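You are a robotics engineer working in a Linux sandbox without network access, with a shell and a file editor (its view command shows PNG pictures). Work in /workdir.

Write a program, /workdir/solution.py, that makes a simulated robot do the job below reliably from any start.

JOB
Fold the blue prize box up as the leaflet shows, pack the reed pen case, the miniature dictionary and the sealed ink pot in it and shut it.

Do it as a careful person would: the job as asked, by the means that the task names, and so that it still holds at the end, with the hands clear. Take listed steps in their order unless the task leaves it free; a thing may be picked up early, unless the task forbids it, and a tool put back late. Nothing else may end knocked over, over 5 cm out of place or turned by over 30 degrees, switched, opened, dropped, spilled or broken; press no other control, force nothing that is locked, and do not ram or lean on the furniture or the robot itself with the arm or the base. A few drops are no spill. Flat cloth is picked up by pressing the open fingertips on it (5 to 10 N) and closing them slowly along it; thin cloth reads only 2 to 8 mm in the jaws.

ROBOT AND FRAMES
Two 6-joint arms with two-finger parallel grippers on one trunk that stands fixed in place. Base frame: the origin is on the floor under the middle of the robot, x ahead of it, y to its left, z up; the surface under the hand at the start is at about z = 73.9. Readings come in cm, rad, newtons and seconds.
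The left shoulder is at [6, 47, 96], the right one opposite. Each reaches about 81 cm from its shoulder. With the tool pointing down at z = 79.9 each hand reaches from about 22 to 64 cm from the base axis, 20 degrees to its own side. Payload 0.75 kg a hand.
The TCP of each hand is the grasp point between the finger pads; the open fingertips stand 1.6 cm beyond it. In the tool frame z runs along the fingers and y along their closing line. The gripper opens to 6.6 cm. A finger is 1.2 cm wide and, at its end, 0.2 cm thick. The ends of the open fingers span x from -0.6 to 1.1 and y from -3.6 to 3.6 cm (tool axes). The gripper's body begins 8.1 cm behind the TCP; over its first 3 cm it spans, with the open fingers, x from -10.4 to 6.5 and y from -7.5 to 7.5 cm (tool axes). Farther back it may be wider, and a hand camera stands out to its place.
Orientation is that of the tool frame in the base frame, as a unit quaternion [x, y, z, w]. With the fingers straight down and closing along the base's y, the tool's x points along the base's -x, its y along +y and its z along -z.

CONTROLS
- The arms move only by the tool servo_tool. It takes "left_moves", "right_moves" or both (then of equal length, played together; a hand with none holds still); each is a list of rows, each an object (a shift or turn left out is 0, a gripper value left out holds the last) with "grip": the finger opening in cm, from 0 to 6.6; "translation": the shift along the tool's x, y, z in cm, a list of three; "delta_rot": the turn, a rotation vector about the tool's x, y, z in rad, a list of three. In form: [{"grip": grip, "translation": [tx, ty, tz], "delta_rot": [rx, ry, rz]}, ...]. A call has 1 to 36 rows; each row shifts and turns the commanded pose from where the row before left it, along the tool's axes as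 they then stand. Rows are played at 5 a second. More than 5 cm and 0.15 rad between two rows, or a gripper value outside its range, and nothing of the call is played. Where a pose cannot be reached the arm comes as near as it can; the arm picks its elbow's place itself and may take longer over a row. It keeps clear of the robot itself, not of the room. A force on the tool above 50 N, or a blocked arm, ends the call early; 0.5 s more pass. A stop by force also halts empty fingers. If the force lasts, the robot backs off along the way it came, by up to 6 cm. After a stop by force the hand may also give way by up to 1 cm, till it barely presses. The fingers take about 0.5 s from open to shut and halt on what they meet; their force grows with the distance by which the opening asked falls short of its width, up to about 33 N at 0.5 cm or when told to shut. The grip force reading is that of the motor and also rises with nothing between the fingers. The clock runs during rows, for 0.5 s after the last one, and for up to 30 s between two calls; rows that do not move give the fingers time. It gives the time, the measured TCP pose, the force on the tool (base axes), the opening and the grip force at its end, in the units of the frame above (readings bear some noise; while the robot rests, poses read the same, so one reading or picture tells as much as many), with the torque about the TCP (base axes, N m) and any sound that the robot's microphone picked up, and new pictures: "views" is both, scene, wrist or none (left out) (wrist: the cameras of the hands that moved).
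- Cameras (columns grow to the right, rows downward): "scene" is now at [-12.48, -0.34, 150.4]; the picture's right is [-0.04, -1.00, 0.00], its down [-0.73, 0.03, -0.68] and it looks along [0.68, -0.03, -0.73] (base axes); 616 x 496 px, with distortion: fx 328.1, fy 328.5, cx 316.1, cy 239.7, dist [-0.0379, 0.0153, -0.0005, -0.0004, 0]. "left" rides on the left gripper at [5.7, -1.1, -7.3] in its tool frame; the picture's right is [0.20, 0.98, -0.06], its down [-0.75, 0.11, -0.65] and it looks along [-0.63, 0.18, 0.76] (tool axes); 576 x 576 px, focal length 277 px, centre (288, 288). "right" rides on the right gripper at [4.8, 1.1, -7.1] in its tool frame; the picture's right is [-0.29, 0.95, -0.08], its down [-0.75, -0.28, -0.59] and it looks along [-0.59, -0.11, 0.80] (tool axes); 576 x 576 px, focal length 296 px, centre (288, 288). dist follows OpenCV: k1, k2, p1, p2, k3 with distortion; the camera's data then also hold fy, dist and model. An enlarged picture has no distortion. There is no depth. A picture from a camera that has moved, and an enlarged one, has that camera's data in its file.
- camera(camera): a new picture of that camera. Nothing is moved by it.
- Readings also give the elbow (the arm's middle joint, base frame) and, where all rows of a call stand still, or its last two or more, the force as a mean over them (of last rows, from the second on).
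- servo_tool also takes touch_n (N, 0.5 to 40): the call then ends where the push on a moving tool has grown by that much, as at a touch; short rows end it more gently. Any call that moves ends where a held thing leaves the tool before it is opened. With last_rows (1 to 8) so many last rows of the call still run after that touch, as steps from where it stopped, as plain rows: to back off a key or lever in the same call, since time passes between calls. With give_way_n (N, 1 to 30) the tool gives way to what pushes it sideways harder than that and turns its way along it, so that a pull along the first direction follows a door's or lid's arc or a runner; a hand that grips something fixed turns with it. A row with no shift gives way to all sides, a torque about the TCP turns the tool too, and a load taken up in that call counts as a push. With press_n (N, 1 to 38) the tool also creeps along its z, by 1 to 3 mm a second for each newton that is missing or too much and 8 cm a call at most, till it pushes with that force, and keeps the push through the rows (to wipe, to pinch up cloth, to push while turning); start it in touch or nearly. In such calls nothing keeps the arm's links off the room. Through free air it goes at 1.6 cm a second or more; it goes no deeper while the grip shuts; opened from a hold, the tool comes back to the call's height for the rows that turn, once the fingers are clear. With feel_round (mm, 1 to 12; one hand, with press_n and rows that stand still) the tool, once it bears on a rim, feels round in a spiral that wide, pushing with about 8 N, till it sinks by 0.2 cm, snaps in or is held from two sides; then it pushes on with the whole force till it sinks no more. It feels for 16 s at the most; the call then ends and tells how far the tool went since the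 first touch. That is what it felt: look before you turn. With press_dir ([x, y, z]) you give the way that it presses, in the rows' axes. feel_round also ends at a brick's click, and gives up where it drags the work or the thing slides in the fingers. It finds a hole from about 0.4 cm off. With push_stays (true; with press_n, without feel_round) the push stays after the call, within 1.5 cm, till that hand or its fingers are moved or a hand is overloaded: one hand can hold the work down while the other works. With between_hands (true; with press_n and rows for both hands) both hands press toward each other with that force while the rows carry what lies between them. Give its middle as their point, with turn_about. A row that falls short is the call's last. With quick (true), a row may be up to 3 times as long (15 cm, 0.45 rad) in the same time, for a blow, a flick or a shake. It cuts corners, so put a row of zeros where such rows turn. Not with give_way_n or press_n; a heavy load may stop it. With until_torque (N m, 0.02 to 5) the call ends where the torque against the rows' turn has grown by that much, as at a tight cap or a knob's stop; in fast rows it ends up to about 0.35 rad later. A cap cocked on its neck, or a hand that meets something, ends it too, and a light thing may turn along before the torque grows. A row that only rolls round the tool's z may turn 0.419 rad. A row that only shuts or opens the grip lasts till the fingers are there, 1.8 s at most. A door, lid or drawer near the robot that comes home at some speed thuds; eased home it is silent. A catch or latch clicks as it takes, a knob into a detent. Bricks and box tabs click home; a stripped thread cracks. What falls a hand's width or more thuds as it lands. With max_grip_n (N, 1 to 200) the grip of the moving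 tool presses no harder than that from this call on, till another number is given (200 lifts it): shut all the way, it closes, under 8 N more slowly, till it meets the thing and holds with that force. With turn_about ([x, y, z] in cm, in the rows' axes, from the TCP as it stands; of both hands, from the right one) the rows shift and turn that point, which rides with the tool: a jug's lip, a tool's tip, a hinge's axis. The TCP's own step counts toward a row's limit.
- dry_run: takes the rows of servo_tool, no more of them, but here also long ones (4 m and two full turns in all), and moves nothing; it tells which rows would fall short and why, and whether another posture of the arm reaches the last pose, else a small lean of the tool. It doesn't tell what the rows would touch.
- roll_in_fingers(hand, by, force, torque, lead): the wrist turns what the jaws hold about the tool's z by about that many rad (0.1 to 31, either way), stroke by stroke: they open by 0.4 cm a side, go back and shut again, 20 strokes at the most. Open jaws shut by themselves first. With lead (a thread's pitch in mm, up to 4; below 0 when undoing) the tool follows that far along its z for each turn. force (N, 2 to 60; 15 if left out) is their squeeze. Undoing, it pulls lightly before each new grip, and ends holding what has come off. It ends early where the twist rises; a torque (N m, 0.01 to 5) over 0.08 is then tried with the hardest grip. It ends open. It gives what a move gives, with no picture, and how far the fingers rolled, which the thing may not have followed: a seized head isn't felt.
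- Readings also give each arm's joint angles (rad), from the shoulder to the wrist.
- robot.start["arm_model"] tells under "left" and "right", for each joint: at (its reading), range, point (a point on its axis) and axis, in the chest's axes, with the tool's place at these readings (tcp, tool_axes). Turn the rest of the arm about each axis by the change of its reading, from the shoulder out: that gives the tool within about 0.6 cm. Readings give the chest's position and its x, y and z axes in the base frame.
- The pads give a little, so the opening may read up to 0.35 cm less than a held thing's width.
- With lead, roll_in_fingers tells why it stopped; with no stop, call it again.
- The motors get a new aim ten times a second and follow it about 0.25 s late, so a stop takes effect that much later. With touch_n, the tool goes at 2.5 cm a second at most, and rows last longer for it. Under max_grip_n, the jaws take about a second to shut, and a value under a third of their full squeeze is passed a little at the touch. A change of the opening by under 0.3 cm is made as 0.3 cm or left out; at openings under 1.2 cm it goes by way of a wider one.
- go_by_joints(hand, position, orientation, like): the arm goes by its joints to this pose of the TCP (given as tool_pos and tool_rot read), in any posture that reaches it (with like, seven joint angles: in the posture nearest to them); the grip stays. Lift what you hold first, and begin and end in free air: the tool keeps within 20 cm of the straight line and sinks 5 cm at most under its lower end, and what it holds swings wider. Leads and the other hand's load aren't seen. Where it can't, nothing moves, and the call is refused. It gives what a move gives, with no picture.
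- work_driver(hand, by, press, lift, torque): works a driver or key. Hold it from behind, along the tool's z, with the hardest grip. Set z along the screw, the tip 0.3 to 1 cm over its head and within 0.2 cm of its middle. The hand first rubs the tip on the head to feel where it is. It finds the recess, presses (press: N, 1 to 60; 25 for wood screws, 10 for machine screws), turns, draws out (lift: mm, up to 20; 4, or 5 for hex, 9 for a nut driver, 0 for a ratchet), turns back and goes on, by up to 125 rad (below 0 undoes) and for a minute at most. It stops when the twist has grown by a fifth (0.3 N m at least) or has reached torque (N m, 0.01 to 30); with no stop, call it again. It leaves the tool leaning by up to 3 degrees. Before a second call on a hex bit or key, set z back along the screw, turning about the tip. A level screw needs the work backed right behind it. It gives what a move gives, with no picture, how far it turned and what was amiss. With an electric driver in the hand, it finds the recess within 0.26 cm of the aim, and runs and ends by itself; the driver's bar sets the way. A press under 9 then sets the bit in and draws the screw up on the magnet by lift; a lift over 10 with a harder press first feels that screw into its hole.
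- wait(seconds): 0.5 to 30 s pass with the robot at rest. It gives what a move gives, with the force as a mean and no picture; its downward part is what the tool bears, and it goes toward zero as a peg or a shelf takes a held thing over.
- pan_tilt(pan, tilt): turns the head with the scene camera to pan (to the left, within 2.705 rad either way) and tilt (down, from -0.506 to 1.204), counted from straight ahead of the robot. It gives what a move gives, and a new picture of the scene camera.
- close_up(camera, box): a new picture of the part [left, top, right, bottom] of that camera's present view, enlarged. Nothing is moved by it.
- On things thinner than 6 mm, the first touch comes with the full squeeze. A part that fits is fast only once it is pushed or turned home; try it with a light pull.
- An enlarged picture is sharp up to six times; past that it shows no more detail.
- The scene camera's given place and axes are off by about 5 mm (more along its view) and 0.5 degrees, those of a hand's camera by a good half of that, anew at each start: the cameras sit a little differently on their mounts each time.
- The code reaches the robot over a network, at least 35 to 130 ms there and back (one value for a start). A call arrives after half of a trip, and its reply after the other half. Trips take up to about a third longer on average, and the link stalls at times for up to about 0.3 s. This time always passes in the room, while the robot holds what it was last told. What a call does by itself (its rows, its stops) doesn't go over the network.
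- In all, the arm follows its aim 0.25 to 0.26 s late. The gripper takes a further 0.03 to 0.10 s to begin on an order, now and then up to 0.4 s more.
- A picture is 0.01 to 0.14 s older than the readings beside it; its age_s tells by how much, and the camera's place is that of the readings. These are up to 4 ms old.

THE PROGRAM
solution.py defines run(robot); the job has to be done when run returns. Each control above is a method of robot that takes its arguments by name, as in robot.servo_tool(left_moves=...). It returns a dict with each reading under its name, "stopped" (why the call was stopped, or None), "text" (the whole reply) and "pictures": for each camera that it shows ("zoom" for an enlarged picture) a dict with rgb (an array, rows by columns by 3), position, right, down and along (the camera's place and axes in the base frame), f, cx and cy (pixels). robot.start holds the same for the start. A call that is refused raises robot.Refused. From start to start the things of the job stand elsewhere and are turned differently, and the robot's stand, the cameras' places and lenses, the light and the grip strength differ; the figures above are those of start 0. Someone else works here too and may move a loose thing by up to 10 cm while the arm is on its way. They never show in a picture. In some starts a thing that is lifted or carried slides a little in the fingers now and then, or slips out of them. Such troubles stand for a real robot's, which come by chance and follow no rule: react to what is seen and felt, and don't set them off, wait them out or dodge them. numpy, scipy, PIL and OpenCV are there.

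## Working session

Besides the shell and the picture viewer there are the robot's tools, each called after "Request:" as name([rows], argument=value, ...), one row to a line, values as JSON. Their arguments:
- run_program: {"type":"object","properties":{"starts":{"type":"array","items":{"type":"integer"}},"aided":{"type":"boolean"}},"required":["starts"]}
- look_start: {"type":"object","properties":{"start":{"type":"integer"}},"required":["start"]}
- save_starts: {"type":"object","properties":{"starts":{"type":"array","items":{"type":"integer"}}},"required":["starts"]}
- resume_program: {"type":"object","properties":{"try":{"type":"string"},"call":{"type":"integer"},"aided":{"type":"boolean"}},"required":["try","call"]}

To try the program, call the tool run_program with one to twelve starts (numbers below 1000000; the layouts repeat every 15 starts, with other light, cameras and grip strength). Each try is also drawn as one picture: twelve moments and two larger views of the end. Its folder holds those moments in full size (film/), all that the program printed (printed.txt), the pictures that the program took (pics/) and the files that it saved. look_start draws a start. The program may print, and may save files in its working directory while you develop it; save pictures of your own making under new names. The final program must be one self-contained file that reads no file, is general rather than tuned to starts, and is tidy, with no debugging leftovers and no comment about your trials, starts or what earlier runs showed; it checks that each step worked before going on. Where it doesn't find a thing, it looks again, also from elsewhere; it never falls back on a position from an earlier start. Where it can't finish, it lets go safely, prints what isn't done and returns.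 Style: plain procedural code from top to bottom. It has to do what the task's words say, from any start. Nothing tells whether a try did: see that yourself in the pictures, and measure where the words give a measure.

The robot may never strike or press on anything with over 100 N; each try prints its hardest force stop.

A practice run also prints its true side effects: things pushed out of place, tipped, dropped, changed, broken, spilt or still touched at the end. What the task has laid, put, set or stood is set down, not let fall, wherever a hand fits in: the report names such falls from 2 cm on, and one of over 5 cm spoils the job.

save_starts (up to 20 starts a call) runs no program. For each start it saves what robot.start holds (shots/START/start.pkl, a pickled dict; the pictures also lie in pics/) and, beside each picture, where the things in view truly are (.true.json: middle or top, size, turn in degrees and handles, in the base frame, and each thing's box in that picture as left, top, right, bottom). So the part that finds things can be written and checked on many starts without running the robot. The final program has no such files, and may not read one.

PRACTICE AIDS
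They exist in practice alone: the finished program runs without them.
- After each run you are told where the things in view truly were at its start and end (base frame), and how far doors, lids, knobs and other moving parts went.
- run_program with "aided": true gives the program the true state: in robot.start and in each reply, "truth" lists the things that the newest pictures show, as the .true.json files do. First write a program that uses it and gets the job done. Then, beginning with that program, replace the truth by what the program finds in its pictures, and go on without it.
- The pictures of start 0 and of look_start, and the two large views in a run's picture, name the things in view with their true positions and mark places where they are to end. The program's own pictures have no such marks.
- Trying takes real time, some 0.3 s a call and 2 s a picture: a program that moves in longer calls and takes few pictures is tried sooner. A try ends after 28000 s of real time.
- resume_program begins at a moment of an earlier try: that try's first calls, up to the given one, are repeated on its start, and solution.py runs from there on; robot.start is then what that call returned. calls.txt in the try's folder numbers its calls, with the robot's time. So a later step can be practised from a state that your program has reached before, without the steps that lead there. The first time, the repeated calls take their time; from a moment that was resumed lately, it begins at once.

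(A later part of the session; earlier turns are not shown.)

Request:
run_program(starts=[101,102,103,104,105,106,107,108,109,110])

```text
start 101: the program ran to its end; ended at 1051 s after 505 calls; force stops 0; side effects: none; picture: runs/122_start101/film.png
truly, at the start (base frame, cm): blue prize box middle [39.3, -10.8, 73.3], turned -1.0 degrees; reed pen case middle [55.5, 33.7, 74.2], turned -16.0 degrees; blue prize box inside top [39.3, -10.7, 73.4], turned -1.0 degrees; miniature dictionary middle [52.6, -32.3, 74.4], turned -119.0 degrees; sealed ink pot middle [35.8, -39.3, 74.7], turned -78.0 degrees; blue prize box inner wall middle [39.0, -24.6, 73.3], turned to 0.0 degrees (shut 90.0, open 0.0); blue prize box wall top middle [39.1, -22.2, 73.3], turned to -0.0 degrees (shut 90.0, open 0.0); blue prize box front wall middle [39.1, -19.7, 73.3], turned to -0.0 degrees (shut 90.0, open 0.0); blue prize box right front ear middle [49.9, -20.1, 73.3], turned to -0.0 degrees (shut 90.0, open 0.0); blue prize box left front ear middle [28.3, -19.7, 73.3], turned to -0.0 degrees (shut 90.0, open 0.0); blue prize box lid middle [39.6, 6.3, 73.3], turned to -0.0 degrees (shut 90.0, open 0.0); blue prize box left lid wing middle [29.8, 6.7, 73.3], turned to 0.0 degrees (shut 90.0, open 0.0); blue prize box back wall middle [39.5, -2.0, 73.3], turned to -0.0 degrees (shut 90.0, open 0.0); blue prize box lid flap middle [39.8, 14.1, 73.3], turned to 0.0 degrees (shut 90.0, open 0.0); blue prize box left back ear middle [28.7, -1.9, 73.3], turned to 0.0 degrees (shut 90.0, open 0.0); blue prize box right lid wing middle [49.4, 6.4, 73.3], turned to 0.0 degrees (shut 90.0, open 0.0)
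truly, at the end (base frame, cm): blue prize box middle [39.4, -6.1, 73.3], turned 0.0 degrees; reed pen case middle [39.4, -2.0, 74.5], turned 0.0 degrees; blue prize box inside top [39.4, -6.0, 73.4], turned 0.0 degrees; blue prize box wall top middle [39.4, -12.5, 77.6], turned to 85.8 degrees (shut 90.0, open 0.0); blue prize box front wall middle [39.4, -12.8, 75.4], turned to 89.3 degrees (shut 90.0, open 0.0); blue prize box inner wall middle [39.4, -12.1, 75.5], turned to 93.2 degrees (shut 90.0, open 0.0); blue prize box lid flap middle [39.4, -11.6, 75.3], turned to 84.1 degrees (shut 90.0, open 0.0); wooden spindle middle [38.5, -79.5, 81.2], turned -125.0 degrees; blue prize box left side middle [30.7, -6.1, 75.4], turned to 89.6 degrees (shut 90.0, open 0.0); blue prize box left lid wing middle [31.2, -5.6, 75.7], turned to 89.0 degrees (shut 90.0, open 0.0)
truly, parts that move: blue prize box inner wall turns from 90 (shut) to 0 (open) degrees: 0 at the start, 0 to 109.4 on the way, 93.2 at the end; blue prize box wall top turns from 90 (shut) to 0 (open) degrees: -0 at the start, -0 to 98.4 on the way, 85.8 at the end; blue prize box front wall turns from 90 (shut) to 0 (open) degrees: -0 at the start, -0.1 to 94.3 on the way, 89.3 at the end; blue prize box right front ear turns from 90 (shut) to 0 (open) degrees: -0 at the start, -27.9 to 150 on the way, 89.5 at the end; blue prize box left front ear turns from 90 (shut) to 0 (open) degrees: -0 at the start, -1.6 to 144.5 on the way, 89.5 at the end; blue prize box lid turns from 90 (shut) to 0 (open) degrees: -0 at the start, -0.4 to 95.4 on the way, 95.4 at the end; blue prize box left lid wing turns from 90 (shut) to 0 (open) degrees: 0 at the start, 0 to 150.9 on the way, 89 at the end; blue prize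 box back wall turns from 90 (shut) to 0 (open) degrees: -0 at the start, -0.2 to 90.6 on the way, 87.2 at the end
The box is folded, packed and shut.

start 102: the program ran to its end; ended at 1073 s after 520 calls; force stops 1, the hardest at 50 N; side effects: none; picture: runs/122_start102/film.png
truly, at the start (base frame, cm): blue prize box middle [43.8, -19.6, 74.0], turned -2.0 degrees; reed pen case middle [56.4, 27.9, 74.9], turned -46.0 degrees; blue prize box inside top [43.8, -19.5, 74.1], turned -2.0 degrees; miniature dictionary middle [46.6, -39.7, 75.0], turned -80.0 degrees; sealed ink pot middle [36.0, -38.6, 75.4], turned -124.0 degrees; blue prize box left lid wing middle [34.7, -1.8, 74.0], turned to 0.0 degrees (shut 90.0, open 0.0); blue prize box left back ear middle [33.4, -10.4, 74.0], turned to 0.0 degrees (shut 90.0, open 0.0); blue prize box lid middle [44.5, -2.5, 74.0], turned to -0.0 degrees (shut 90.0, open 0.0); blue prize box left side middle [33.0, -19.2, 74.0], turned to 0.0 degrees (shut 90.0, open 0.0); blue prize box lid flap middle [44.8, 5.3, 74.0], turned to 0.0 degrees (shut 90.0, open 0.0); blue prize box back wall middle [44.2, -10.8, 74.0], turned to -0.0 degrees (shut 90.0, open 0.0); blue prize box inner wall middle [43.2, -33.4, 74.0], turned to 0.0 degrees (shut 90.0, open 0.0); blue prize box wall top middle [43.3, -30.9, 74.0], turned to -0.0 degrees (shut 90.0, open 0.0); blue prize box right lid wing middle [54.3, -2.7, 74.0], turned to 0.0 degrees (shut 90.0, open 0.0); blue prize box front wall middle [43.4, -28.4, 74.0], turned to -0.0 degrees (shut 90.0, open 0.0); blue prize box left front ear middle [32.6, -28.2, 74.0], turned to -0.0 degrees (shut 90.0, open 0.0)
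truly, at the end (base frame, cm): blue prize box middle [39.4, -5.0, 74.0], turned 2.0 degrees; reed pen case middle [39.1, -0.4, 75.2], turned 2.0 degrees; blue prize box inside top [39.4, -4.8, 74.1], turned 2.0 degrees; blue prize box wall top middle [39.7, -11.3, 78.3], turned to 77.7 degrees (shut 90.0, open 0.0); blue prize box left front ear middle [33.7, -11.6, 76.1], turned to 89.6 degrees (shut 90.0, open 0.0); blue prize box front wall middle [39.7, -11.7, 76.1], turned to 89.5 degrees (shut 90.0, open 0.0); blue prize box inner wall middle [39.7, -10.9, 76.3], turned to 101.1 degrees (shut 90.0, open 0.0); blue prize box lid flap middle [39.6, -10.5, 76.1], turned to 84.7 degrees (shut 90.0, open 0.0); wooden spindle middle [20.7, -81.9, 82.3], turned -92.0 degrees; blue prize box left side middle [30.7, -5.4, 76.1], turned to 89.5 degrees (shut 90.0, open 0.0)
truly, parts that move: blue prize box left lid wing turns from 90 (shut) to 0 (open) degrees: 0 at the start, 0 to 160.1 on the way, 94.1 at the end; blue prize box left back ear turns from 90 (shut) to 0 (open) degrees: 0 at the start, -26.9 to 145.3 on the way, 91.2 at the end; blue prize box lid turns from 90 (shut) to 0 (open) degrees: -0 at the start, -1.2 to 94.9 on the way, 94.9 at the end; blue prize box left side turns from 90 (shut) to 0 (open) degrees: 0 at the start, 0 to 145.6 on the way, 89.5 at the end; blue prize box lid flap turns from 90 (shut) to 0 (open) degrees: 0 at the start, -6.6 to 104 on the way, 84.7 at the end; blue prize box back wall turns from 90 (shut) to 0 (open) degrees: -0 at the start, -0.6 to 90.6 on the way, 88.5 at the end; blue prize box inner wall turns from 90 (shut) to 0 (open) degrees: 0 at the start, 0 to 125.4 on the way, 101.1 at the end; blue prize box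 wall top turns from 90 (shut) to 0 (open) degrees: -0 at the start, -0 to 85.5 on the way, 77.7 at the end
start fold top: stopped in row 7 (right hand): the force on the tool passed its limit at 50 N (the readings are from after the stop); the commanded pose is now the measured one
The box is folded, packed and shut.

start 103: the program ran to its end; ended at 1484 s after 742 calls; force stops 0; side effects: none; picture: runs/122_start103/film.png
truly, at the start (base frame, cm): blue prize box middle [37.5, -15.6, 75.0], turned -1.0 degrees; reed pen case middle [50.6, 20.1, 76.0], turned -26.0 degrees; blue prize box inside top [37.5, -15.4, 75.2], turned -1.0 degrees; miniature dictionary middle [44.6, -38.6, 76.2], turned -111.0 degrees; sealed ink pot middle [32.5, -35.3, 76.7], turned -62.0 degrees; blue prize box left lid wing middle [28.0, 2.0, 75.0], turned to 0.0 degrees (shut 90.0, open 0.0); blue prize box left back ear middle [26.9, -6.6, 75.0], turned to 0.0 degrees (shut 90.0, open 0.0); blue prize box lid middle [37.8, 1.6, 75.0], turned to -0.0 degrees (shut 90.0, open 0.0); blue prize box back wall middle [37.7, -6.7, 75.0], turned to -0.0 degrees (shut 90.0, open 0.0); blue prize box lid flap middle [37.9, 9.4, 75.0], turned to 0.0 degrees (shut 90.0, open 0.0); blue prize box left side middle [26.7, -15.4, 75.0], turned to 0.0 degrees (shut 90.0, open 0.0); blue prize box right lid wing middle [47.6, 1.7, 75.0], turned to 0.0 degrees (shut 90.0, open 0.0); blue prize box inner wall middle [37.3, -29.3, 75.0], turned to 0.0 degrees (shut 90.0, open 0.0); blue prize box right back ear middle [48.5, -7.0, 75.0], turned to 0.0 degrees (shut 90.0, open 0.0); blue prize box wall top middle [37.3, -26.9, 75.0], turned to -0.0 degrees (shut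 90.0, open 0.0); blue prize box front wall middle [37.4, -24.4, 75.0], turned to -0.0 degrees (shut 90.0, open 0.0)
truly, at the end (base frame, cm): blue prize box middle [39.0, 0.9, 75.0], turned 15.0 degrees; reed pen case middle [38.2, 5.6, 76.3], turned 16.0 degrees; blue prize box inside top [38.9, 1.0, 75.2], turned 15.0 degrees; miniature dictionary middle [36.8, -0.9, 76.5], turned -73.0 degrees; sealed ink pot middle [40.1, -47.5, 76.7], turned -95.0 degrees; blue prize box lid flap middle [33.9, 19.2, 87.5], turned to 57.7 degrees (shut 90.0, open 0.0); blue prize box lid middle [35.1, 15.0, 81.9], turned to -0.4 degrees (shut 90.0, open 0.0); blue prize box right lid wing middle [43.1, 16.3, 83.3], turned to 92.6 degrees (shut 90.0, open 0.0); blue prize box left lid wing middle [27.4, 12.0, 83.3], turned to 91.4 degrees (shut 90.0, open 0.0); blue prize box back wall middle [36.8, 8.9, 76.5], turned to 40.9 degrees (shut 90.0, open 0.0); blue prize box left front ear middle [34.9, -6.8, 77.2], turned to 89.6 degrees (shut 90.0, open 0.0); blue prize box right back ear middle [43.3, 8.8, 77.2], turned to 86.2 degrees (shut 90.0, open 0.0); blue prize box left back ear middle [31.2, 5.5, 77.2], turned to 86.3 degrees (shut 90.0, open 0.0); blue prize box wall top middle [40.7, -5.2, 79.4], turned to 74.2 degrees (shut 90.0, open 0.0)
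truly, parts that move: blue prize box left lid wing turns from 90 (shut) to 0 (open) degrees: 0 at the start, 0 to 153.9 on the way, 91.4 at the end; blue prize box left back ear turns from 90 (shut) to 0 (open) degrees: 0 at the start, -31.4 to 148.6 on the way, 86.3 at the end; blue prize box lid turns from 90 (shut) to 0 (open) degrees: -0 at the start, -0.9 to 9.1 on the way, -0.4 at the end; blue prize box back wall turns from 90 (shut) to 0 (open) degrees: -0 at the start, -0.4 to 50.6 on the way, 40.9 at the end; blue prize box lid flap turns from 90 (shut) to 0 (open) degrees: 0 at the start, -10.2 to 99.6 on the way, 57.7 at the end; blue prize box left side turns from 90 (shut) to 0 (open) degrees: 0 at the start, 0 to 147.3 on the way, 88.9 at the end; blue prize box right lid wing turns from 90 (shut) to 0 (open) degrees: 0 at the start, 0 to 155.9 on the way, 92.6 at the end; blue prize box inner wall turns from 90 (shut) to 0 (open) degrees: 0 at the start, 0 to 122.8 on the way, 104.5 at the end
pack sealed ink pot: the box has moved
pack sealed ink pot: the box has moved
pack sealed ink pot: the box has moved
pack sealed ink pot: the box has moved
pack sealed ink pot: the box has moved
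pack sealed ink pot: the box has moved
pack sealed ink pot: the box has moved
pack sealed ink pot: the box has moved
Could not pack sealed ink pot. Not done: pack things, shut box

start 104: the program ran to its end; ended at 1163 s after 568 calls; force stops 0; side effects: none; picture: runs/122_start104/film.png
truly, at the start (base frame, cm): blue prize box middle [45.2, 6.4, 73.2], turned 16.0 degrees; reed pen case middle [38.4, 48.3, 74.2], turned -32.0 degrees; blue prize box inside top [45.2, 6.5, 73.4], turned 16.0 degrees; miniature dictionary middle [61.3, -4.9, 74.4], turned -68.0 degrees; sealed ink pot middle [40.0, -21.0, 74.9], turned -70.0 degrees; blue prize box left front ear middle [37.3, -5.3, 73.2], turned to -0.0 degrees (shut 90.0, open 0.0); blue prize box left side middle [34.8, 3.4, 73.2], turned to 0.0 degrees (shut 90.0, open 0.0); blue prize box wall top middle [48.3, -4.5, 73.2], turned to -0.0 degrees (shut 90.0, open 0.0); blue prize box inner wall middle [49.0, -6.9, 73.2], turned to 0.0 degrees (shut 90.0, open 0.0); blue prize box front wall middle [47.6, -2.1, 73.2], turned to -0.0 degrees (shut 90.0, open 0.0); blue prize box left lid wing middle [31.0, 20.4, 73.2], turned to 0.0 degrees (shut 90.0, open 0.0); blue prize box lid flap middle [38.4, 30.4, 73.2], turned to 0.0 degrees (shut 90.0, open 0.0); blue prize box lid middle [40.5, 22.8, 73.2], turned to -0.0 degrees (shut 90.0, open 0.0); blue prize box left back ear middle [32.4, 11.8, 73.2], turned to 0.0 degrees (shut 90.0, open 0.0); blue prize box back wall middle [42.8, 14.9, 73.2], turned to -0.0 degrees (shut 90.0, open 0.0); blue prize box right lid wing middle [49.9, 25.8, 73.2], turned to 0.0 degrees (shut 90.0, open 0.0)
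truly, at the end (base frame, cm): blue prize box middle [39.0, -6.6, 73.2], turned 1.0 degrees; reed pen case middle [38.7, -2.5, 74.5], turned 1.0 degrees; blue prize box inside top [39.0, -6.4, 73.4], turned 1.0 degrees; wooden spindle middle [41.8, -60.8, 81.9], turned -71.0 degrees; wooden spindle middle [43.2, -64.9, 81.9], turned -71.0 degrees; wooden spindle middle [44.6, -69.1, 81.9], turned -71.0 degrees; drilled block middle [43.9, -67.0, 75.2], turned -71.0 degrees; blue prize box wall top middle [39.2, -12.9, 77.6], turned to 84.8 degrees (shut 90.0, open 0.0); blue prize box left front ear middle [33.2, -13.0, 75.4], turned to 89.5 degrees (shut 90.0, open 0.0); wooden spindle middle [46.1, -73.3, 81.9], turned -71.0 degrees; blue prize box front wall middle [39.2, -13.2, 75.4], turned to 89.3 degrees (shut 90.0, open 0.0); blue prize box inner wall middle [39.2, -12.5, 75.5], turned to 94.3 degrees (shut 90.0, open 0.0); blue prize box lid flap middle [39.2, -12.1, 75.2], turned to 84.0 degrees (shut 90.0, open 0.0); leaflet middle [66.0, 35.9, 86.4], turned -85.0 degrees; blue prize box left side middle [30.4, -6.8, 75.4], turned to 89.7 degrees (shut 90.0, open 0.0); blue prize box left lid wing middle [30.8, -6.2, 75.6], turned to 90.0 degrees (shut 90.0, open 0.0)
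truly, parts that move: blue prize box left front ear turns from 90 (shut) to 0 (open) degrees: -0 at the start, -27.6 to 147 on the way, 89.5 at the end; blue prize box left side turns from 90 (shut) to 0 (open) degrees: 0 at the start, 0 to 145.9 on the way, 89.7 at the end; blue prize box wall top turns from 90 (shut) to 0 (open) degrees: -0 at the start, -0 to 93.1 on the way, 84.8 at the end; blue prize box inner wall turns from 90 (shut) to 0 (open) degrees: 0 at the start, 0 to 122.5 on the way, 94.3 at the end; blue prize box front wall turns from 90 (shut) to 0 (open) degrees: -0 at the start, -0.1 to 91.9 on the way, 89.3 at the end; blue prize box left lid wing turns from 90 (shut) to 0 (open) degrees: 0 at the start, 0 to 152 on the way, 90 at the end; blue prize box lid flap turns from 90 (shut) to 0 (open) degrees: 0 at the start, -10 to 101.5 on the way, 84 at the end; blue prize box lid turns from 90 (shut) to 0 (open) degrees: -0 at the start, -0.9 to 95.5 on the way, 95.5 at the end
make room miniature dictionary: it is no longer there
The box is folded, packed and shut.

start 105: the program ran to its end; ended at 1064 s after 509 calls; force stops 2, the hardest at 50 N; side effects: none; picture: runs/122_start105/film.png
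truly, at the start (base frame, cm): blue prize box middle [42.5, -12.3, 74.0], turned 2.0 degrees; reed pen case middle [42.8, 24.4, 75.0], turned -2.0 degrees; blue prize box inside top [42.5, -12.2, 74.2], turned 2.0 degrees; miniature dictionary middle [56.5, -37.8, 75.1], turned -62.0 degrees; sealed ink pot middle [36.2, -35.0, 75.5], turned -133.0 degrees; blue prize box inner wall middle [43.0, -26.1, 74.0], turned to 0.0 degrees (shut 90.0, open 0.0); blue prize box wall top middle [42.9, -23.6, 74.0], turned to -0.0 degrees (shut 90.0, open 0.0); blue prize box left front ear middle [32.0, -21.7, 74.0], turned to -0.0 degrees (shut 90.0, open 0.0); blue prize box front wall middle [42.8, -21.2, 74.0], turned to -0.0 degrees (shut 90.0, open 0.0); blue prize box left back ear middle [31.4, -3.9, 74.0], turned to 0.0 degrees (shut 90.0, open 0.0); blue prize box left lid wing middle [32.1, 4.7, 74.0], turned to 0.0 degrees (shut 90.0, open 0.0); blue prize box left side middle [31.7, -12.7, 74.0], turned to 0.0 degrees (shut 90.0, open 0.0); blue prize box right front ear middle [53.6, -21.0, 74.0], turned to -0.0 degrees (shut 90.0, open 0.0); blue prize box back wall middle [42.2, -3.5, 74.0], turned to -0.0 degrees (shut 90.0, open 0.0); blue prize box lid middle [41.9, 4.8, 74.0], turned to -0.0 degrees (shut 90.0, open 0.0); blue prize box lid flap middle [41.7, 12.6, 74.0], turned to 0.0 degrees (shut 90.0, open 0.0)
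truly, at the end (base frame, cm): blue prize box middle [38.5, -10.5, 74.0], turned 2.0 degrees; reed pen case middle [43.2, 30.3, 75.0], turned -1.0 degrees; blue prize box inside top [38.5, -10.3, 74.2], turned 2.0 degrees; miniature dictionary middle [56.5, -37.8, 75.1], turned -62.0 degrees; sealed ink pot middle [40.5, -38.0, 75.5], turned 179.0 degrees; blue prize box wall top middle [38.8, -19.8, 77.8], turned to 32.1 degrees (shut 90.0, open 0.0); blue prize box inner wall middle [38.8, -17.8, 78.8], turned to 76.6 degrees (shut 90.0, open 0.0); blue prize box left front ear middle [32.7, -17.1, 76.3], turned to 87.9 degrees (shut 90.0, open 0.0); blue prize box front wall middle [38.8, -18.5, 75.7], turned to 52.6 degrees (shut 90.0, open 0.0); blue prize box lid flap middle [37.6, 14.5, 74.0], turned to 0.1 degrees (shut 90.0, open 0.0); blue prize box right front ear middle [44.8, -16.7, 76.4], turned to 87.2 degrees (shut 90.0, open 0.0); blue prize box left side middle [29.7, -10.8, 76.2], turned to 87.1 degrees (shut 90.0, open 0.0); blue prize box left lid wing middle [28.0, 6.5, 74.0], turned to 0.4 degrees (shut 90.0, open 0.0)
truly, parts that move: blue prize box inner wall turns from 90 (shut) to 0 (open) degrees: 0 at the start, 0 to 128.9 on the way, 76.6 at the end; blue prize box wall top turns from 90 (shut) to 0 (open) degrees: -0 at the start, -0 to 60.5 on the way, 32.1 at the end; blue prize box left front ear turns from 90 (shut) to 0 (open) degrees: -0 at the start, -31.1 to 149.4 on the way, 87.9 at the end; blue prize box front wall turns from 90 (shut) to 0 (open) degrees: -0 at the start, -0.1 to 90.9 on the way, 52.6 at the end; blue prize box left back ear turns from 90 (shut) to 0 (open) degrees: 0 at the start, -31.1 to 146.9 on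 the way, 86.2 at the end; blue prize box left lid wing turns from 90 (shut) to 0 (open) degrees: 0 at the start, 0 to 0.4 on the way, 0.4 at the end; blue prize box left side turns from 90 (shut) to 0 (open) degrees: 0 at the start, 0 to 147.2 on the way, 87.1 at the end; blue prize box right front ear turns from 90 (shut) to 0 (open) degrees: -0 at the start, -23.8 to 147.7 on the way, 87.2 at the end
start fold top: stopped in row 1 (right hand): the force on the tool passed its limit at 50 N (the readings are from after the stop); the commanded pose is now the measured one
roll front: stopped in row 9 (left hand): the force on the tool passed its limit at 50 N (the readings are from after the stop); the commanded pose is now the measured one
Could not roll front. Not done: fold front, fold lid, pack things, shut box

start 106: the program ran to its end; ended at 1027 s after 505 calls; force stops 0; side effects: none; picture: runs/122_start106/film.png
truly, at the start (base frame, cm): blue prize box middle [43.0, -15.3, 74.6], turned -11.0 degrees; reed pen case middle [52.8, 30.1, 75.5], turned -13.0 degrees; blue prize box inside top [43.1, -15.1, 74.7], turned -11.0 degrees; miniature dictionary middle [60.3, -39.3, 75.7], turned -96.0 degrees; sealed ink pot middle [45.2, -38.2, 76.1], turned -104.0 degrees; blue prize box inner wall middle [40.4, -28.8, 74.6], turned to 0.0 degrees (shut 90.0, open 0.0); blue prize box wall top middle [40.8, -26.4, 74.6], turned to -0.0 degrees (shut 90.0, open 0.0); blue prize box front wall middle [41.3, -24.0, 74.6], turned to -0.0 degrees (shut 90.0, open 0.0); blue prize box left front ear middle [30.7, -22.1, 74.6], turned to -0.0 degrees (shut 90.0, open 0.0); blue prize box right front ear middle [51.9, -26.3,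 74.6], turned to -0.0 degrees (shut 90.0, open 0.0); blue prize box left side middle [32.4, -13.2, 74.6], turned to 0.0 degrees (shut 90.0, open 0.0); blue prize box right side middle [53.7, -17.4, 74.6], turned to 0.0 degrees (shut 90.0, open 0.0); blue prize box left lid wing middle [36.8, 3.7, 74.6], turned to 0.0 degrees (shut 90.0, open 0.0); blue prize box left back ear middle [34.2, -4.6, 74.6], turned to 0.0 degrees (shut 90.0, open 0.0); blue prize box back wall middle [44.8, -6.6, 74.6], turned to -0.0 degrees (shut 90.0, open 0.0); blue prize box lid middle [46.4, 1.5, 74.6], turned to -0.0 degrees (shut 90.0, open 0.0)
truly, at the end (base frame, cm): blue prize box middle [38.6, -5.0, 74.6], turned 2.0 degrees; reed pen case middle [38.3, -0.7, 75.8], turned 0.0 degrees; blue prize box inside top [38.5, -4.8, 74.7], turned 2.0 degrees; blue prize box wall top middle [38.8, -11.3, 78.9], turned to 83.5 degrees (shut 90.0, open 0.0); blue prize box front wall middle [38.8, -11.7, 76.7], turned to 89.3 degrees (shut 90.0, open 0.0); blue prize box inner wall middle [38.7, -10.9, 76.8], turned to 95.5 degrees (shut 90.0, open 0.0); blue prize box lid flap middle [38.7, -10.5, 76.5], turned to 83.8 degrees (shut 90.0, open 0.0); wooden spindle middle [31.4, -82.0, 82.4], turned -109.0 degrees; blue prize box left side middle [29.9, -5.3, 76.7], turned to 89.7 degrees (shut 90.0, open 0.0); blue prize box left lid wing middle [30.3, -4.7, 76.9], turned to 89.6 degrees (shut 90.0, open 0.0); blue prize box lid middle [38.5, -4.3, 78.5], turned to 95.8 degrees (shut 90.0, open 0.0)
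truly, parts that move: blue prize box inner wall turns from 90 (shut) to 0 (open) degrees: 0 at the start, 0 to 125.7 on the way, 95.5 at the end; blue prize box wall top turns from 90 (shut) to 0 (open) degrees: -0 at the start, -0 to 88.8 on the way, 83.5 at the end; blue prize box front wall turns from 90 (shut) to 0 (open) degrees: -0 at the start, -0.1 to 90.8 on the way, 89.3 at the end; blue prize box left front ear turns from 90 (shut) to 0 (open) degrees: -0 at the start, -27.9 to 147.9 on the way, 89.5 at the end; blue prize box right front ear turns from 90 (shut) to 0 (open) degrees: -0 at the start, -25 to 147.3 on the way, 89.5 at the end; blue prize box left side turns from 90 (shut) to 0 (open) degrees: 0 at the start, 0 to 146.4 on the way, 89.7 at the end; blue prize box right side turns from 90 (shut) to 0 (open) degrees: 0 at the start, 0 to 145 on the way, 89.7 at the end; blue prize box left lid wing turns from 90 (shut) to 0 (open) degrees: 0 at the start, 0 to 155 on the way, 89.6 at the end
pack reed pen case: it is no longer there
pack reed pen case: the grip has missed
The box is folded, packed and shut.

start 107: the program ran to its end; ended at 1055 s after 521 calls; force stops 0; side effects: none; picture: runs/122_start107/film.png
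truly, at the start (base frame, cm): blue prize box middle [44.9, -3.7, 73.3], turned -10.0 degrees; reed pen case middle [47.9, 38.5, 74.3], turned 14.0 degrees; blue prize box inside top [44.9, -3.5, 73.5], turned -10.0 degrees; miniature dictionary middle [58.4, -27.9, 74.6], turned -91.0 degrees; sealed ink pot middle [38.2, -31.2, 74.9], turned -74.0 degrees; blue prize box left lid wing middle [38.2, 15.2, 73.3], turned to 0.0 degrees (shut 90.0, open 0.0); blue prize box left back ear middle [35.7, 6.8, 73.3], turned to 0.0 degrees (shut 90.0, open 0.0); blue prize box lid middle [47.8, 13.2, 73.3], turned to -0.0 degrees (shut 90.0, open 0.0); blue prize box back wall middle [46.4, 5.0, 73.3], turned to -0.0 degrees (shut 90.0, open 0.0); blue prize box lid flap middle [49.2, 20.9, 73.3], turned to 0.0 degrees (shut 90.0, open 0.0); blue prize box inner wall middle [42.5, -17.2, 73.3], turned to 0.0 degrees (shut 90.0, open 0.0); blue prize box wall top middle [42.9, -14.8, 73.3], turned to -0.0 degrees (shut 90.0, open 0.0); blue prize box left side middle [34.2, -1.8, 73.3], turned to 0.0 degrees (shut 90.0, open 0.0); blue prize box left front ear middle [32.7, -10.7, 73.3], turned to -0.0 degrees (shut 90.0, open 0.0); blue prize box front wall middle [43.3, -12.4, 73.3], turned to -0.0 degrees (shut 90.0, open 0.0); blue prize box right lid wing middle [57.5, 11.8, 73.3], turned to 0.0 degrees (shut 90.0, open 0.0)
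truly, at the end (base frame, cm): blue prize box middle [39.2, -6.4, 73.3], turned 0.0 degrees; reed pen case middle [39.2, -1.9, 74.6], turned -2.0 degrees; blue prize box inside top [39.2, -6.2, 73.5], turned 0.0 degrees; blue prize box wall top middle [39.3, -12.7, 77.7], turned to 82.2 degrees (shut 90.0, open 0.0); blue prize box front wall middle [39.3, -13.1, 75.5], turned to 89.4 degrees (shut 90.0, open 0.0); blue prize box inner wall middle [39.3, -12.4, 75.6], turned to 96.8 degrees (shut 90.0, open 0.0); blue prize box lid flap middle [39.3, -11.9, 75.3], turned to 83.8 degrees (shut 90.0, open 0.0); blue prize box left side middle [30.6, -6.4, 75.5], turned to 89.7 degrees (shut 90.0, open 0.0); blue prize box left lid wing middle [31.2, -5.9, 75.7], turned to 94.6 degrees (shut 90.0, open 0.0); blue prize box lid middle [39.2, -5.7, 77.3], turned to 95.8 degrees (shut 90.0, open 0.0)
truly, parts that move: blue prize box left lid wing turns from 90 (shut) to 0 (open) degrees: 0 at the start, 0 to 160.8 on the way, 94.6 at the end; blue prize box left back ear turns from 90 (shut) to 0 (open) degrees: 0 at the start, -21.6 to 146.3 on the way, 90.1 at the end; blue prize box lid turns from 90 (shut) to 0 (open) degrees: -0 at the start, -3.3 to 95.8 on the way, 95.8 at the end; blue prize box back wall turns from 90 (shut) to 0 (open) degrees: -0 at the start, -0.4 to 90.6 on the way, 87.8 at the end; blue prize box lid flap turns from 90 (shut) to 0 (open) degrees: 0 at the start, -9.4 to 100.1 on the way, 83.8 at the end; blue prize box inner wall turns from 90 (shut) to 0 (open) degrees: 0 at the start, 0 to 123.9 on the way, 96.8 at the end; blue prize box wall top turns from 90 (shut) to 0 (open) degrees: -0 at the start, -0 to 87 on the way, 82.2 at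 the end; blue prize box left side turns from 90 (shut) to 0 (open) degrees: 0 at the start, 0 to 143.7 on the way, 89.7 at the end
pack sealed ink pot: it is no longer there
The box is folded, packed and shut.

start 108: the program ran to its end; ended at 1031 s after 492 calls; force stops 0; side effects: none; picture: runs/122_start108/film.png
truly, at the start (base frame, cm): blue prize box middle [44.5, -13.6, 74.5], turned 8.0 degrees; reed pen case middle [46.8, 25.6, 75.5], turned 26.0 degrees; blue prize box inside top [44.4, -13.4, 74.7], turned 8.0 degrees; miniature dictionary middle [60.0, -43.0, 75.7], turned -70.0 degrees; sealed ink pot middle [43.0, -34.9, 76.1], turned -120.0 degrees; blue prize box inner wall middle [46.4, -27.2, 74.5], turned to 0.0 degrees (shut 90.0, open 0.0); blue prize box wall top middle [46.1, -24.8, 74.5], turned to -0.0 degrees (shut 90.0, open 0.0); blue prize box left lid wing middle [32.3, 2.2, 74.5], turned to 0.0 degrees (shut 90.0, open 0.0); blue prize box front wall middle [45.7, -22.4, 74.5], turned to -0.0 degrees (shut 90.0, open 0.0); blue prize box lid middle [42.0, 3.3, 74.5], turned to -0.0 degrees (shut 90.0, open 0.0); blue prize box left back ear middle [32.5, -6.5, 74.5], turned to 0.0 degrees (shut 90.0, open 0.0); blue prize box back wall middle [43.2, -4.9, 74.5], turned to -0.0 degrees (shut 90.0, open 0.0); blue prize box lid flap middle [40.9, 11.1, 74.5], turned to 0.0 degrees (shut 90.0, open 0.0); blue prize box right front ear middle [56.4, -21.0, 74.5], turned to -0.0 degrees (shut 90.0, open 0.0); blue prize box left front ear middle [35.1, -24.1, 74.5], turned to -0.0 degrees (shut 90.0, open 0.0); blue prize box right lid wing middle [51.7, 5.0, 74.5], turned to 0.0 degrees (shut 90.0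, open 0.0)
truly, at the end (base frame, cm): blue prize box middle [38.6, -5.7, 74.5], turned 2.0 degrees; reed pen case middle [38.7, -1.2, 75.8], turned 2.0 degrees; blue prize box inside top [38.6, -5.5, 74.7], turned 2.0 degrees; blue prize box wall top middle [38.9, -12.0, 78.9], turned to 82.9 degrees (shut 90.0, open 0.0); blue prize box front wall middle [38.9, -12.3, 76.7], turned to 89.3 degrees (shut 90.0, open 0.0); blue prize box inner wall middle [38.9, -11.6, 76.8], turned to 96.1 degrees (shut 90.0, open 0.0); blue prize box lid flap middle [38.8, -11.2, 76.6], turned to 84.6 degrees (shut 90.0, open 0.0); blue prize box left side middle [29.9, -6.0, 76.7], turned to 89.5 degrees (shut 90.0, open 0.0); blue prize box left lid wing middle [30.5, -5.5, 77.0], turned to 94.6 degrees (shut 90.0, open 0.0); blue prize box lid middle [38.6, -5.0, 78.6], turned to 94.9 degrees (shut 90.0, open 0.0)
truly, parts that move: blue prize box inner wall turns from 90 (shut) to 0 (open) degrees: 0 at the start, 0 to 125.5 on the way, 96.1 at the end; blue prize box wall top turns from 90 (shut) to 0 (open) degrees: -0 at the start, -0 to 87.3 on the way, 82.9 at the end; blue prize box left lid wing turns from 90 (shut) to 0 (open) degrees: 0 at the start, 0 to 160.9 on the way, 94.6 at the end; blue prize box front wall turns from 90 (shut) to 0 (open) degrees: -0 at the start, -0.1 to 90.7 on the way, 89.3 at the end; blue prize box lid turns from 90 (shut) to 0 (open) degrees: -0 at the start, -1.9 to 94.9 on the way, 94.9 at the end; blue prize box left back ear turns from 90 (shut) to 0 (open) degrees: 0 at the start, -28.6 to 144.5 on the way, 90.6 at the end; blue prize box back wall turns from 90 (shut) to 0 (open) degrees: -0 at the start, -0.3 to 90.6 on the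 way, 88 at the end; blue prize box lid flap turns from 90 (shut) to 0 (open) degrees: 0 at the start, -12.9 to 103 on the way, 84.6 at the end
The box is folded, packed and shut.

start 109: the program ran to its end; ended at 1062 s after 492 calls; force stops 0; side effects: none; picture: runs/122_start109/film.png
truly, at the start (base frame, cm): blue prize box middle [43.6, -11.6, 74.1], turned 26.0 degrees; reed pen case middle [57.6, 34.8, 75.0], turned 16.0 degrees; blue prize box inside top [43.5, -11.5, 74.2], turned 26.0 degrees; miniature dictionary middle [52.2, -32.3, 75.3], turned -94.0 degrees; sealed ink pot middle [42.1, -37.6, 75.4], turned -116.0 degrees; blue prize box lid middle [36.2, 3.8, 74.1], turned to -0.0 degrees (shut 90.0, open 0.0); blue prize box lid flap middle [32.7, 10.8, 74.1], turned to 0.0 degrees (shut 90.0, open 0.0); blue prize box right lid wing middle [44.9, 8.3, 74.1], turned to 0.0 degrees (shut 90.0, open 0.0); blue prize box left front ear middle [37.8, -24.5, 74.1], turned to -0.0 degrees (shut 90.0, open 0.0); blue prize box left lid wing middle [27.2, -0.2, 74.1], turned to 0.0 degrees (shut 90.0, open 0.0); blue prize box back wall middle [39.8, -3.7, 74.1], turned to -0.0 degrees (shut 90.0, open 0.0); blue prize box inner wall middle [49.6, -24.0, 74.1], turned to 0.0 degrees (shut 90.0, open 0.0); blue prize box wall top middle [48.5, -21.8, 74.1], turned to -0.0 degrees (shut 90.0, open 0.0); blue prize box right back ear middle [49.5, 0.9, 74.1], turned to 0.0 degrees (shut 90.0, open 0.0); blue prize box front wall middle [47.4, -19.6, 74.1], turned to -0.0 degrees (shut 90.0, open 0.0); blue prize box left back ear middle [30.1, -8.5, 74.1], turned to 0.0 degrees (shut 90.0, open 0.0)
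truly, at the end (base frame, cm): blue prize box middle [39.9, -6.3, 74.1], turned 1.0 degrees; reed pen case middle [40.3, -2.1, 75.3], turned 0.0 degrees; blue prize box wall top middle [40.0, -12.7, 78.4], turned to 81.9 degrees (shut 90.0, open 0.0); blue prize box left front ear middle [34.0, -12.8, 76.2], turned to 89.5 degrees (shut 90.0, open 0.0); blue prize box front wall middle [40.0, -13.0, 76.2], turned to 89.4 degrees (shut 90.0, open 0.0); blue prize box inner wall middle [40.0, -12.3, 76.3], turned to 97.1 degrees (shut 90.0, open 0.0); blue prize box lid flap middle [40.0, -11.8, 76.4], turned to 85.6 degrees (shut 90.0, open 0.0); blue prize box left side middle [31.2, -6.5, 76.2], turned to 89.3 degrees (shut 90.0, open 0.0); blue prize box left lid wing middle [31.7, -6.0, 76.6], turned to 91.4 degrees (shut 90.0, open 0.0); blue prize box lid middle [39.8, -5.6, 78.2], turned to 94.0 degrees (shut 90.0, open 0.0)
truly, parts that move: blue prize box lid turns from 90 (shut) to 0 (open) degrees: -0 at the start, -0.5 to 94 on the way, 94 at the end; blue prize box lid flap turns from 90 (shut) to 0 (open) degrees: 0 at the start, -9.6 to 101.5 on the way, 85.6 at the end; blue prize box right lid wing turns from 90 (shut) to 0 (open) degrees: 0 at the start, 0 to 152.8 on the way, 90.2 at the end; blue prize box left front ear turns from 90 (shut) to 0 (open) degrees: -0 at the start, -22 to 148.8 on the way, 89.5 at the end; blue prize box left lid wing turns from 90 (shut) to 0 (open) degrees: 0 at the start, 0 to 155.2 on the way, 91.4 at the end; blue prize box back wall turns from 90 (shut) to 0 (open) degrees: -0 at the start, -0.4 to 90.6 on the way, 87.6 at the end; blue prize box inner wall turns from 90 (shut) to 0 (open) degrees: 0 at the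 start, 0 to 124.5 on the way, 97.1 at the end; blue prize box wall top turns from 90 (shut) to 0 (open) degrees: -0 at the start, -0 to 86.7 on the way, 81.9 at the end
pack sealed ink pot: stopped in row 5 (right hand): the held thing left the tool; the commanded pose is now the measured one
pack sealed ink pot: stopped in row 5 (right hand): the held thing left the tool; the commanded pose is now the measured one
The box is folded, packed and shut.

start 110: the program ran to its end; ended at 1009 s after 472 calls; force stops 0; side effects: none; picture: runs/122_start110/film.png
truly, at the start (base frame, cm): blue prize box middle [46.7, -11.1, 74.7], turned 5.0 degrees; reed pen case middle [50.6, 27.3, 75.7], turned -39.0 degrees; blue prize box inside top [46.7, -10.9, 74.9], turned 5.0 degrees; miniature dictionary middle [51.7, -36.5, 75.8], turned -123.0 degrees; sealed ink pot middle [39.5, -40.1, 76.2], turned -124.0 degrees; blue prize box left front ear middle [36.7, -21.1, 74.7], turned to -0.0 degrees (shut 90.0, open 0.0); blue prize box left lid wing middle [35.3, 5.4, 74.7], turned to 0.0 degrees (shut 90.0, open 0.0); blue prize box left back ear middle [35.1, -3.3, 74.7], turned to 0.0 degrees (shut 90.0, open 0.0); blue prize box left side middle [35.9, -12.1, 74.7], turned to 0.0 degrees (shut 90.0, open 0.0); blue prize box wall top middle [47.7, -22.3, 74.7], turned to -0.0 degrees (shut 90.0, open 0.0); blue prize box inner wall middle [47.9, -24.8, 74.7], turned to 0.0 degrees (shut 90.0, open 0.0); blue prize box front wall middle [47.5, -19.9, 74.7], turned to -0.0 degrees (shut 90.0, open 0.0); blue prize box lid middle [45.1, 6.0, 74.7], turned to -0.0 degrees (shut 90.0, open 0.0); blue prize box back wall middle [45.9, -2.3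, 74.7], turned to -0.0 degrees (shut 90.0, open 0.0); blue prize box lid flap middle [44.4, 13.8, 74.7], turned to 0.0 degrees (shut 90.0, open 0.0); blue prize box right front ear middle [58.3, -19.1, 74.7], turned to -0.0 degrees (shut 90.0, open 0.0)
truly, at the end (base frame, cm): blue prize box middle [38.9, -4.7, 74.7], turned 1.0 degrees; reed pen case middle [38.5, -0.5, 76.0], turned 1.0 degrees; blue prize box wall top middle [39.0, -11.0, 79.1], turned to 80.1 degrees (shut 90.0, open 0.0); blue prize box left front ear middle [33.0, -11.1, 76.9], turned to 89.5 degrees (shut 90.0, open 0.0); blue prize box front wall middle [39.0, -11.3, 76.9], turned to 89.4 degrees (shut 90.0, open 0.0); blue prize box inner wall middle [39.0, -10.6, 77.0], turned to 98.8 degrees (shut 90.0, open 0.0); blue prize box lid flap middle [39.0, -10.2, 77.0], turned to 85.4 degrees (shut 90.0, open 0.0); blue prize box left side middle [30.2, -4.8, 76.9], turned to 89.3 degrees (shut 90.0, open 0.0); blue prize box left lid wing middle [30.7, -4.4, 77.3], turned to 92.8 degrees (shut 90.0, open 0.0)
truly, parts that move: blue prize box left front ear turns from 90 (shut) to 0 (open) degrees: -0 at the start, -40.5 to 146 on the way, 89.5 at the end; blue prize box left lid wing turns from 90 (shut) to 0 (open) degrees: 0 at the start, 0 to 160 on the way, 92.8 at the end; blue prize box left back ear turns from 90 (shut) to 0 (open) degrees: 0 at the start, -40.4 to 146.1 on the way, 90.9 at the end; blue prize box left side turns from 90 (shut) to 0 (open) degrees: 0 at the start, 0 to 149.3 on the way, 89.3 at the end; blue prize box wall top turns from 90 (shut) to 0 (open) degrees: -0 at the start, -0 to 85 on the way, 80.1 at the end; blue prize box inner wall turns from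 90 (shut) to 0 (open) degrees: 0 at the start, 0 to 125.1 on the way, 98.8 at the end; blue prize box front wall turns from 90 (shut) to 0 (open) degrees: -0 at the start, -0.1 to 90.8 on the way, 89.4 at the end; blue prize box lid turns from 90 (shut) to 0 (open) degrees: -0 at the start, -2.1 to 94.1 on the way, 94.1 at the end
The box is folded, packed and shut.
```

```bash
cd /workdir
ls runs/122_start103 runs/122_start103/pics | head -40; for s in 101 102 103 104 105 106 107 108 109 110; do echo == $s; grep -n -i "click\|sound\|heard" runs/122_start$s/calls.txt | cut -c1-200 | head; done; head -5 runs/122_start103/calls.txt
```

```text
runs/122_start103:
calls.txt
film
film.png
pics
printed.txt
solution.py

runs/122_start103/pics:
000_left.json
000_left.png
000_right.json
000_right.png
000_scene.json
000_scene.png
001_scene.json
001_scene.png
003_zoom.json
003_zoom.png
004_zoom.json
004_zoom.png
006_zoom.json
006_zoom.png
008_left.json
008_left.png
011_left.json
011_left.png
013_left.json
013_left.png
015_left.json
015_left.png
018_left.json
018_left.png
020_left.json
020_left.png
024_right.json
024_right.png
026_right.json
026_right.png
029_right.json
== 101
== 102
== 103
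== 104
== 105
== 106
== 107
== 108
== 109
== 110
1 1.3 s pan_tilt
2 6.0 s servo_tool
3 6.1 s close_up
4 6.7 s close_up
5 6.9 s close_up
```

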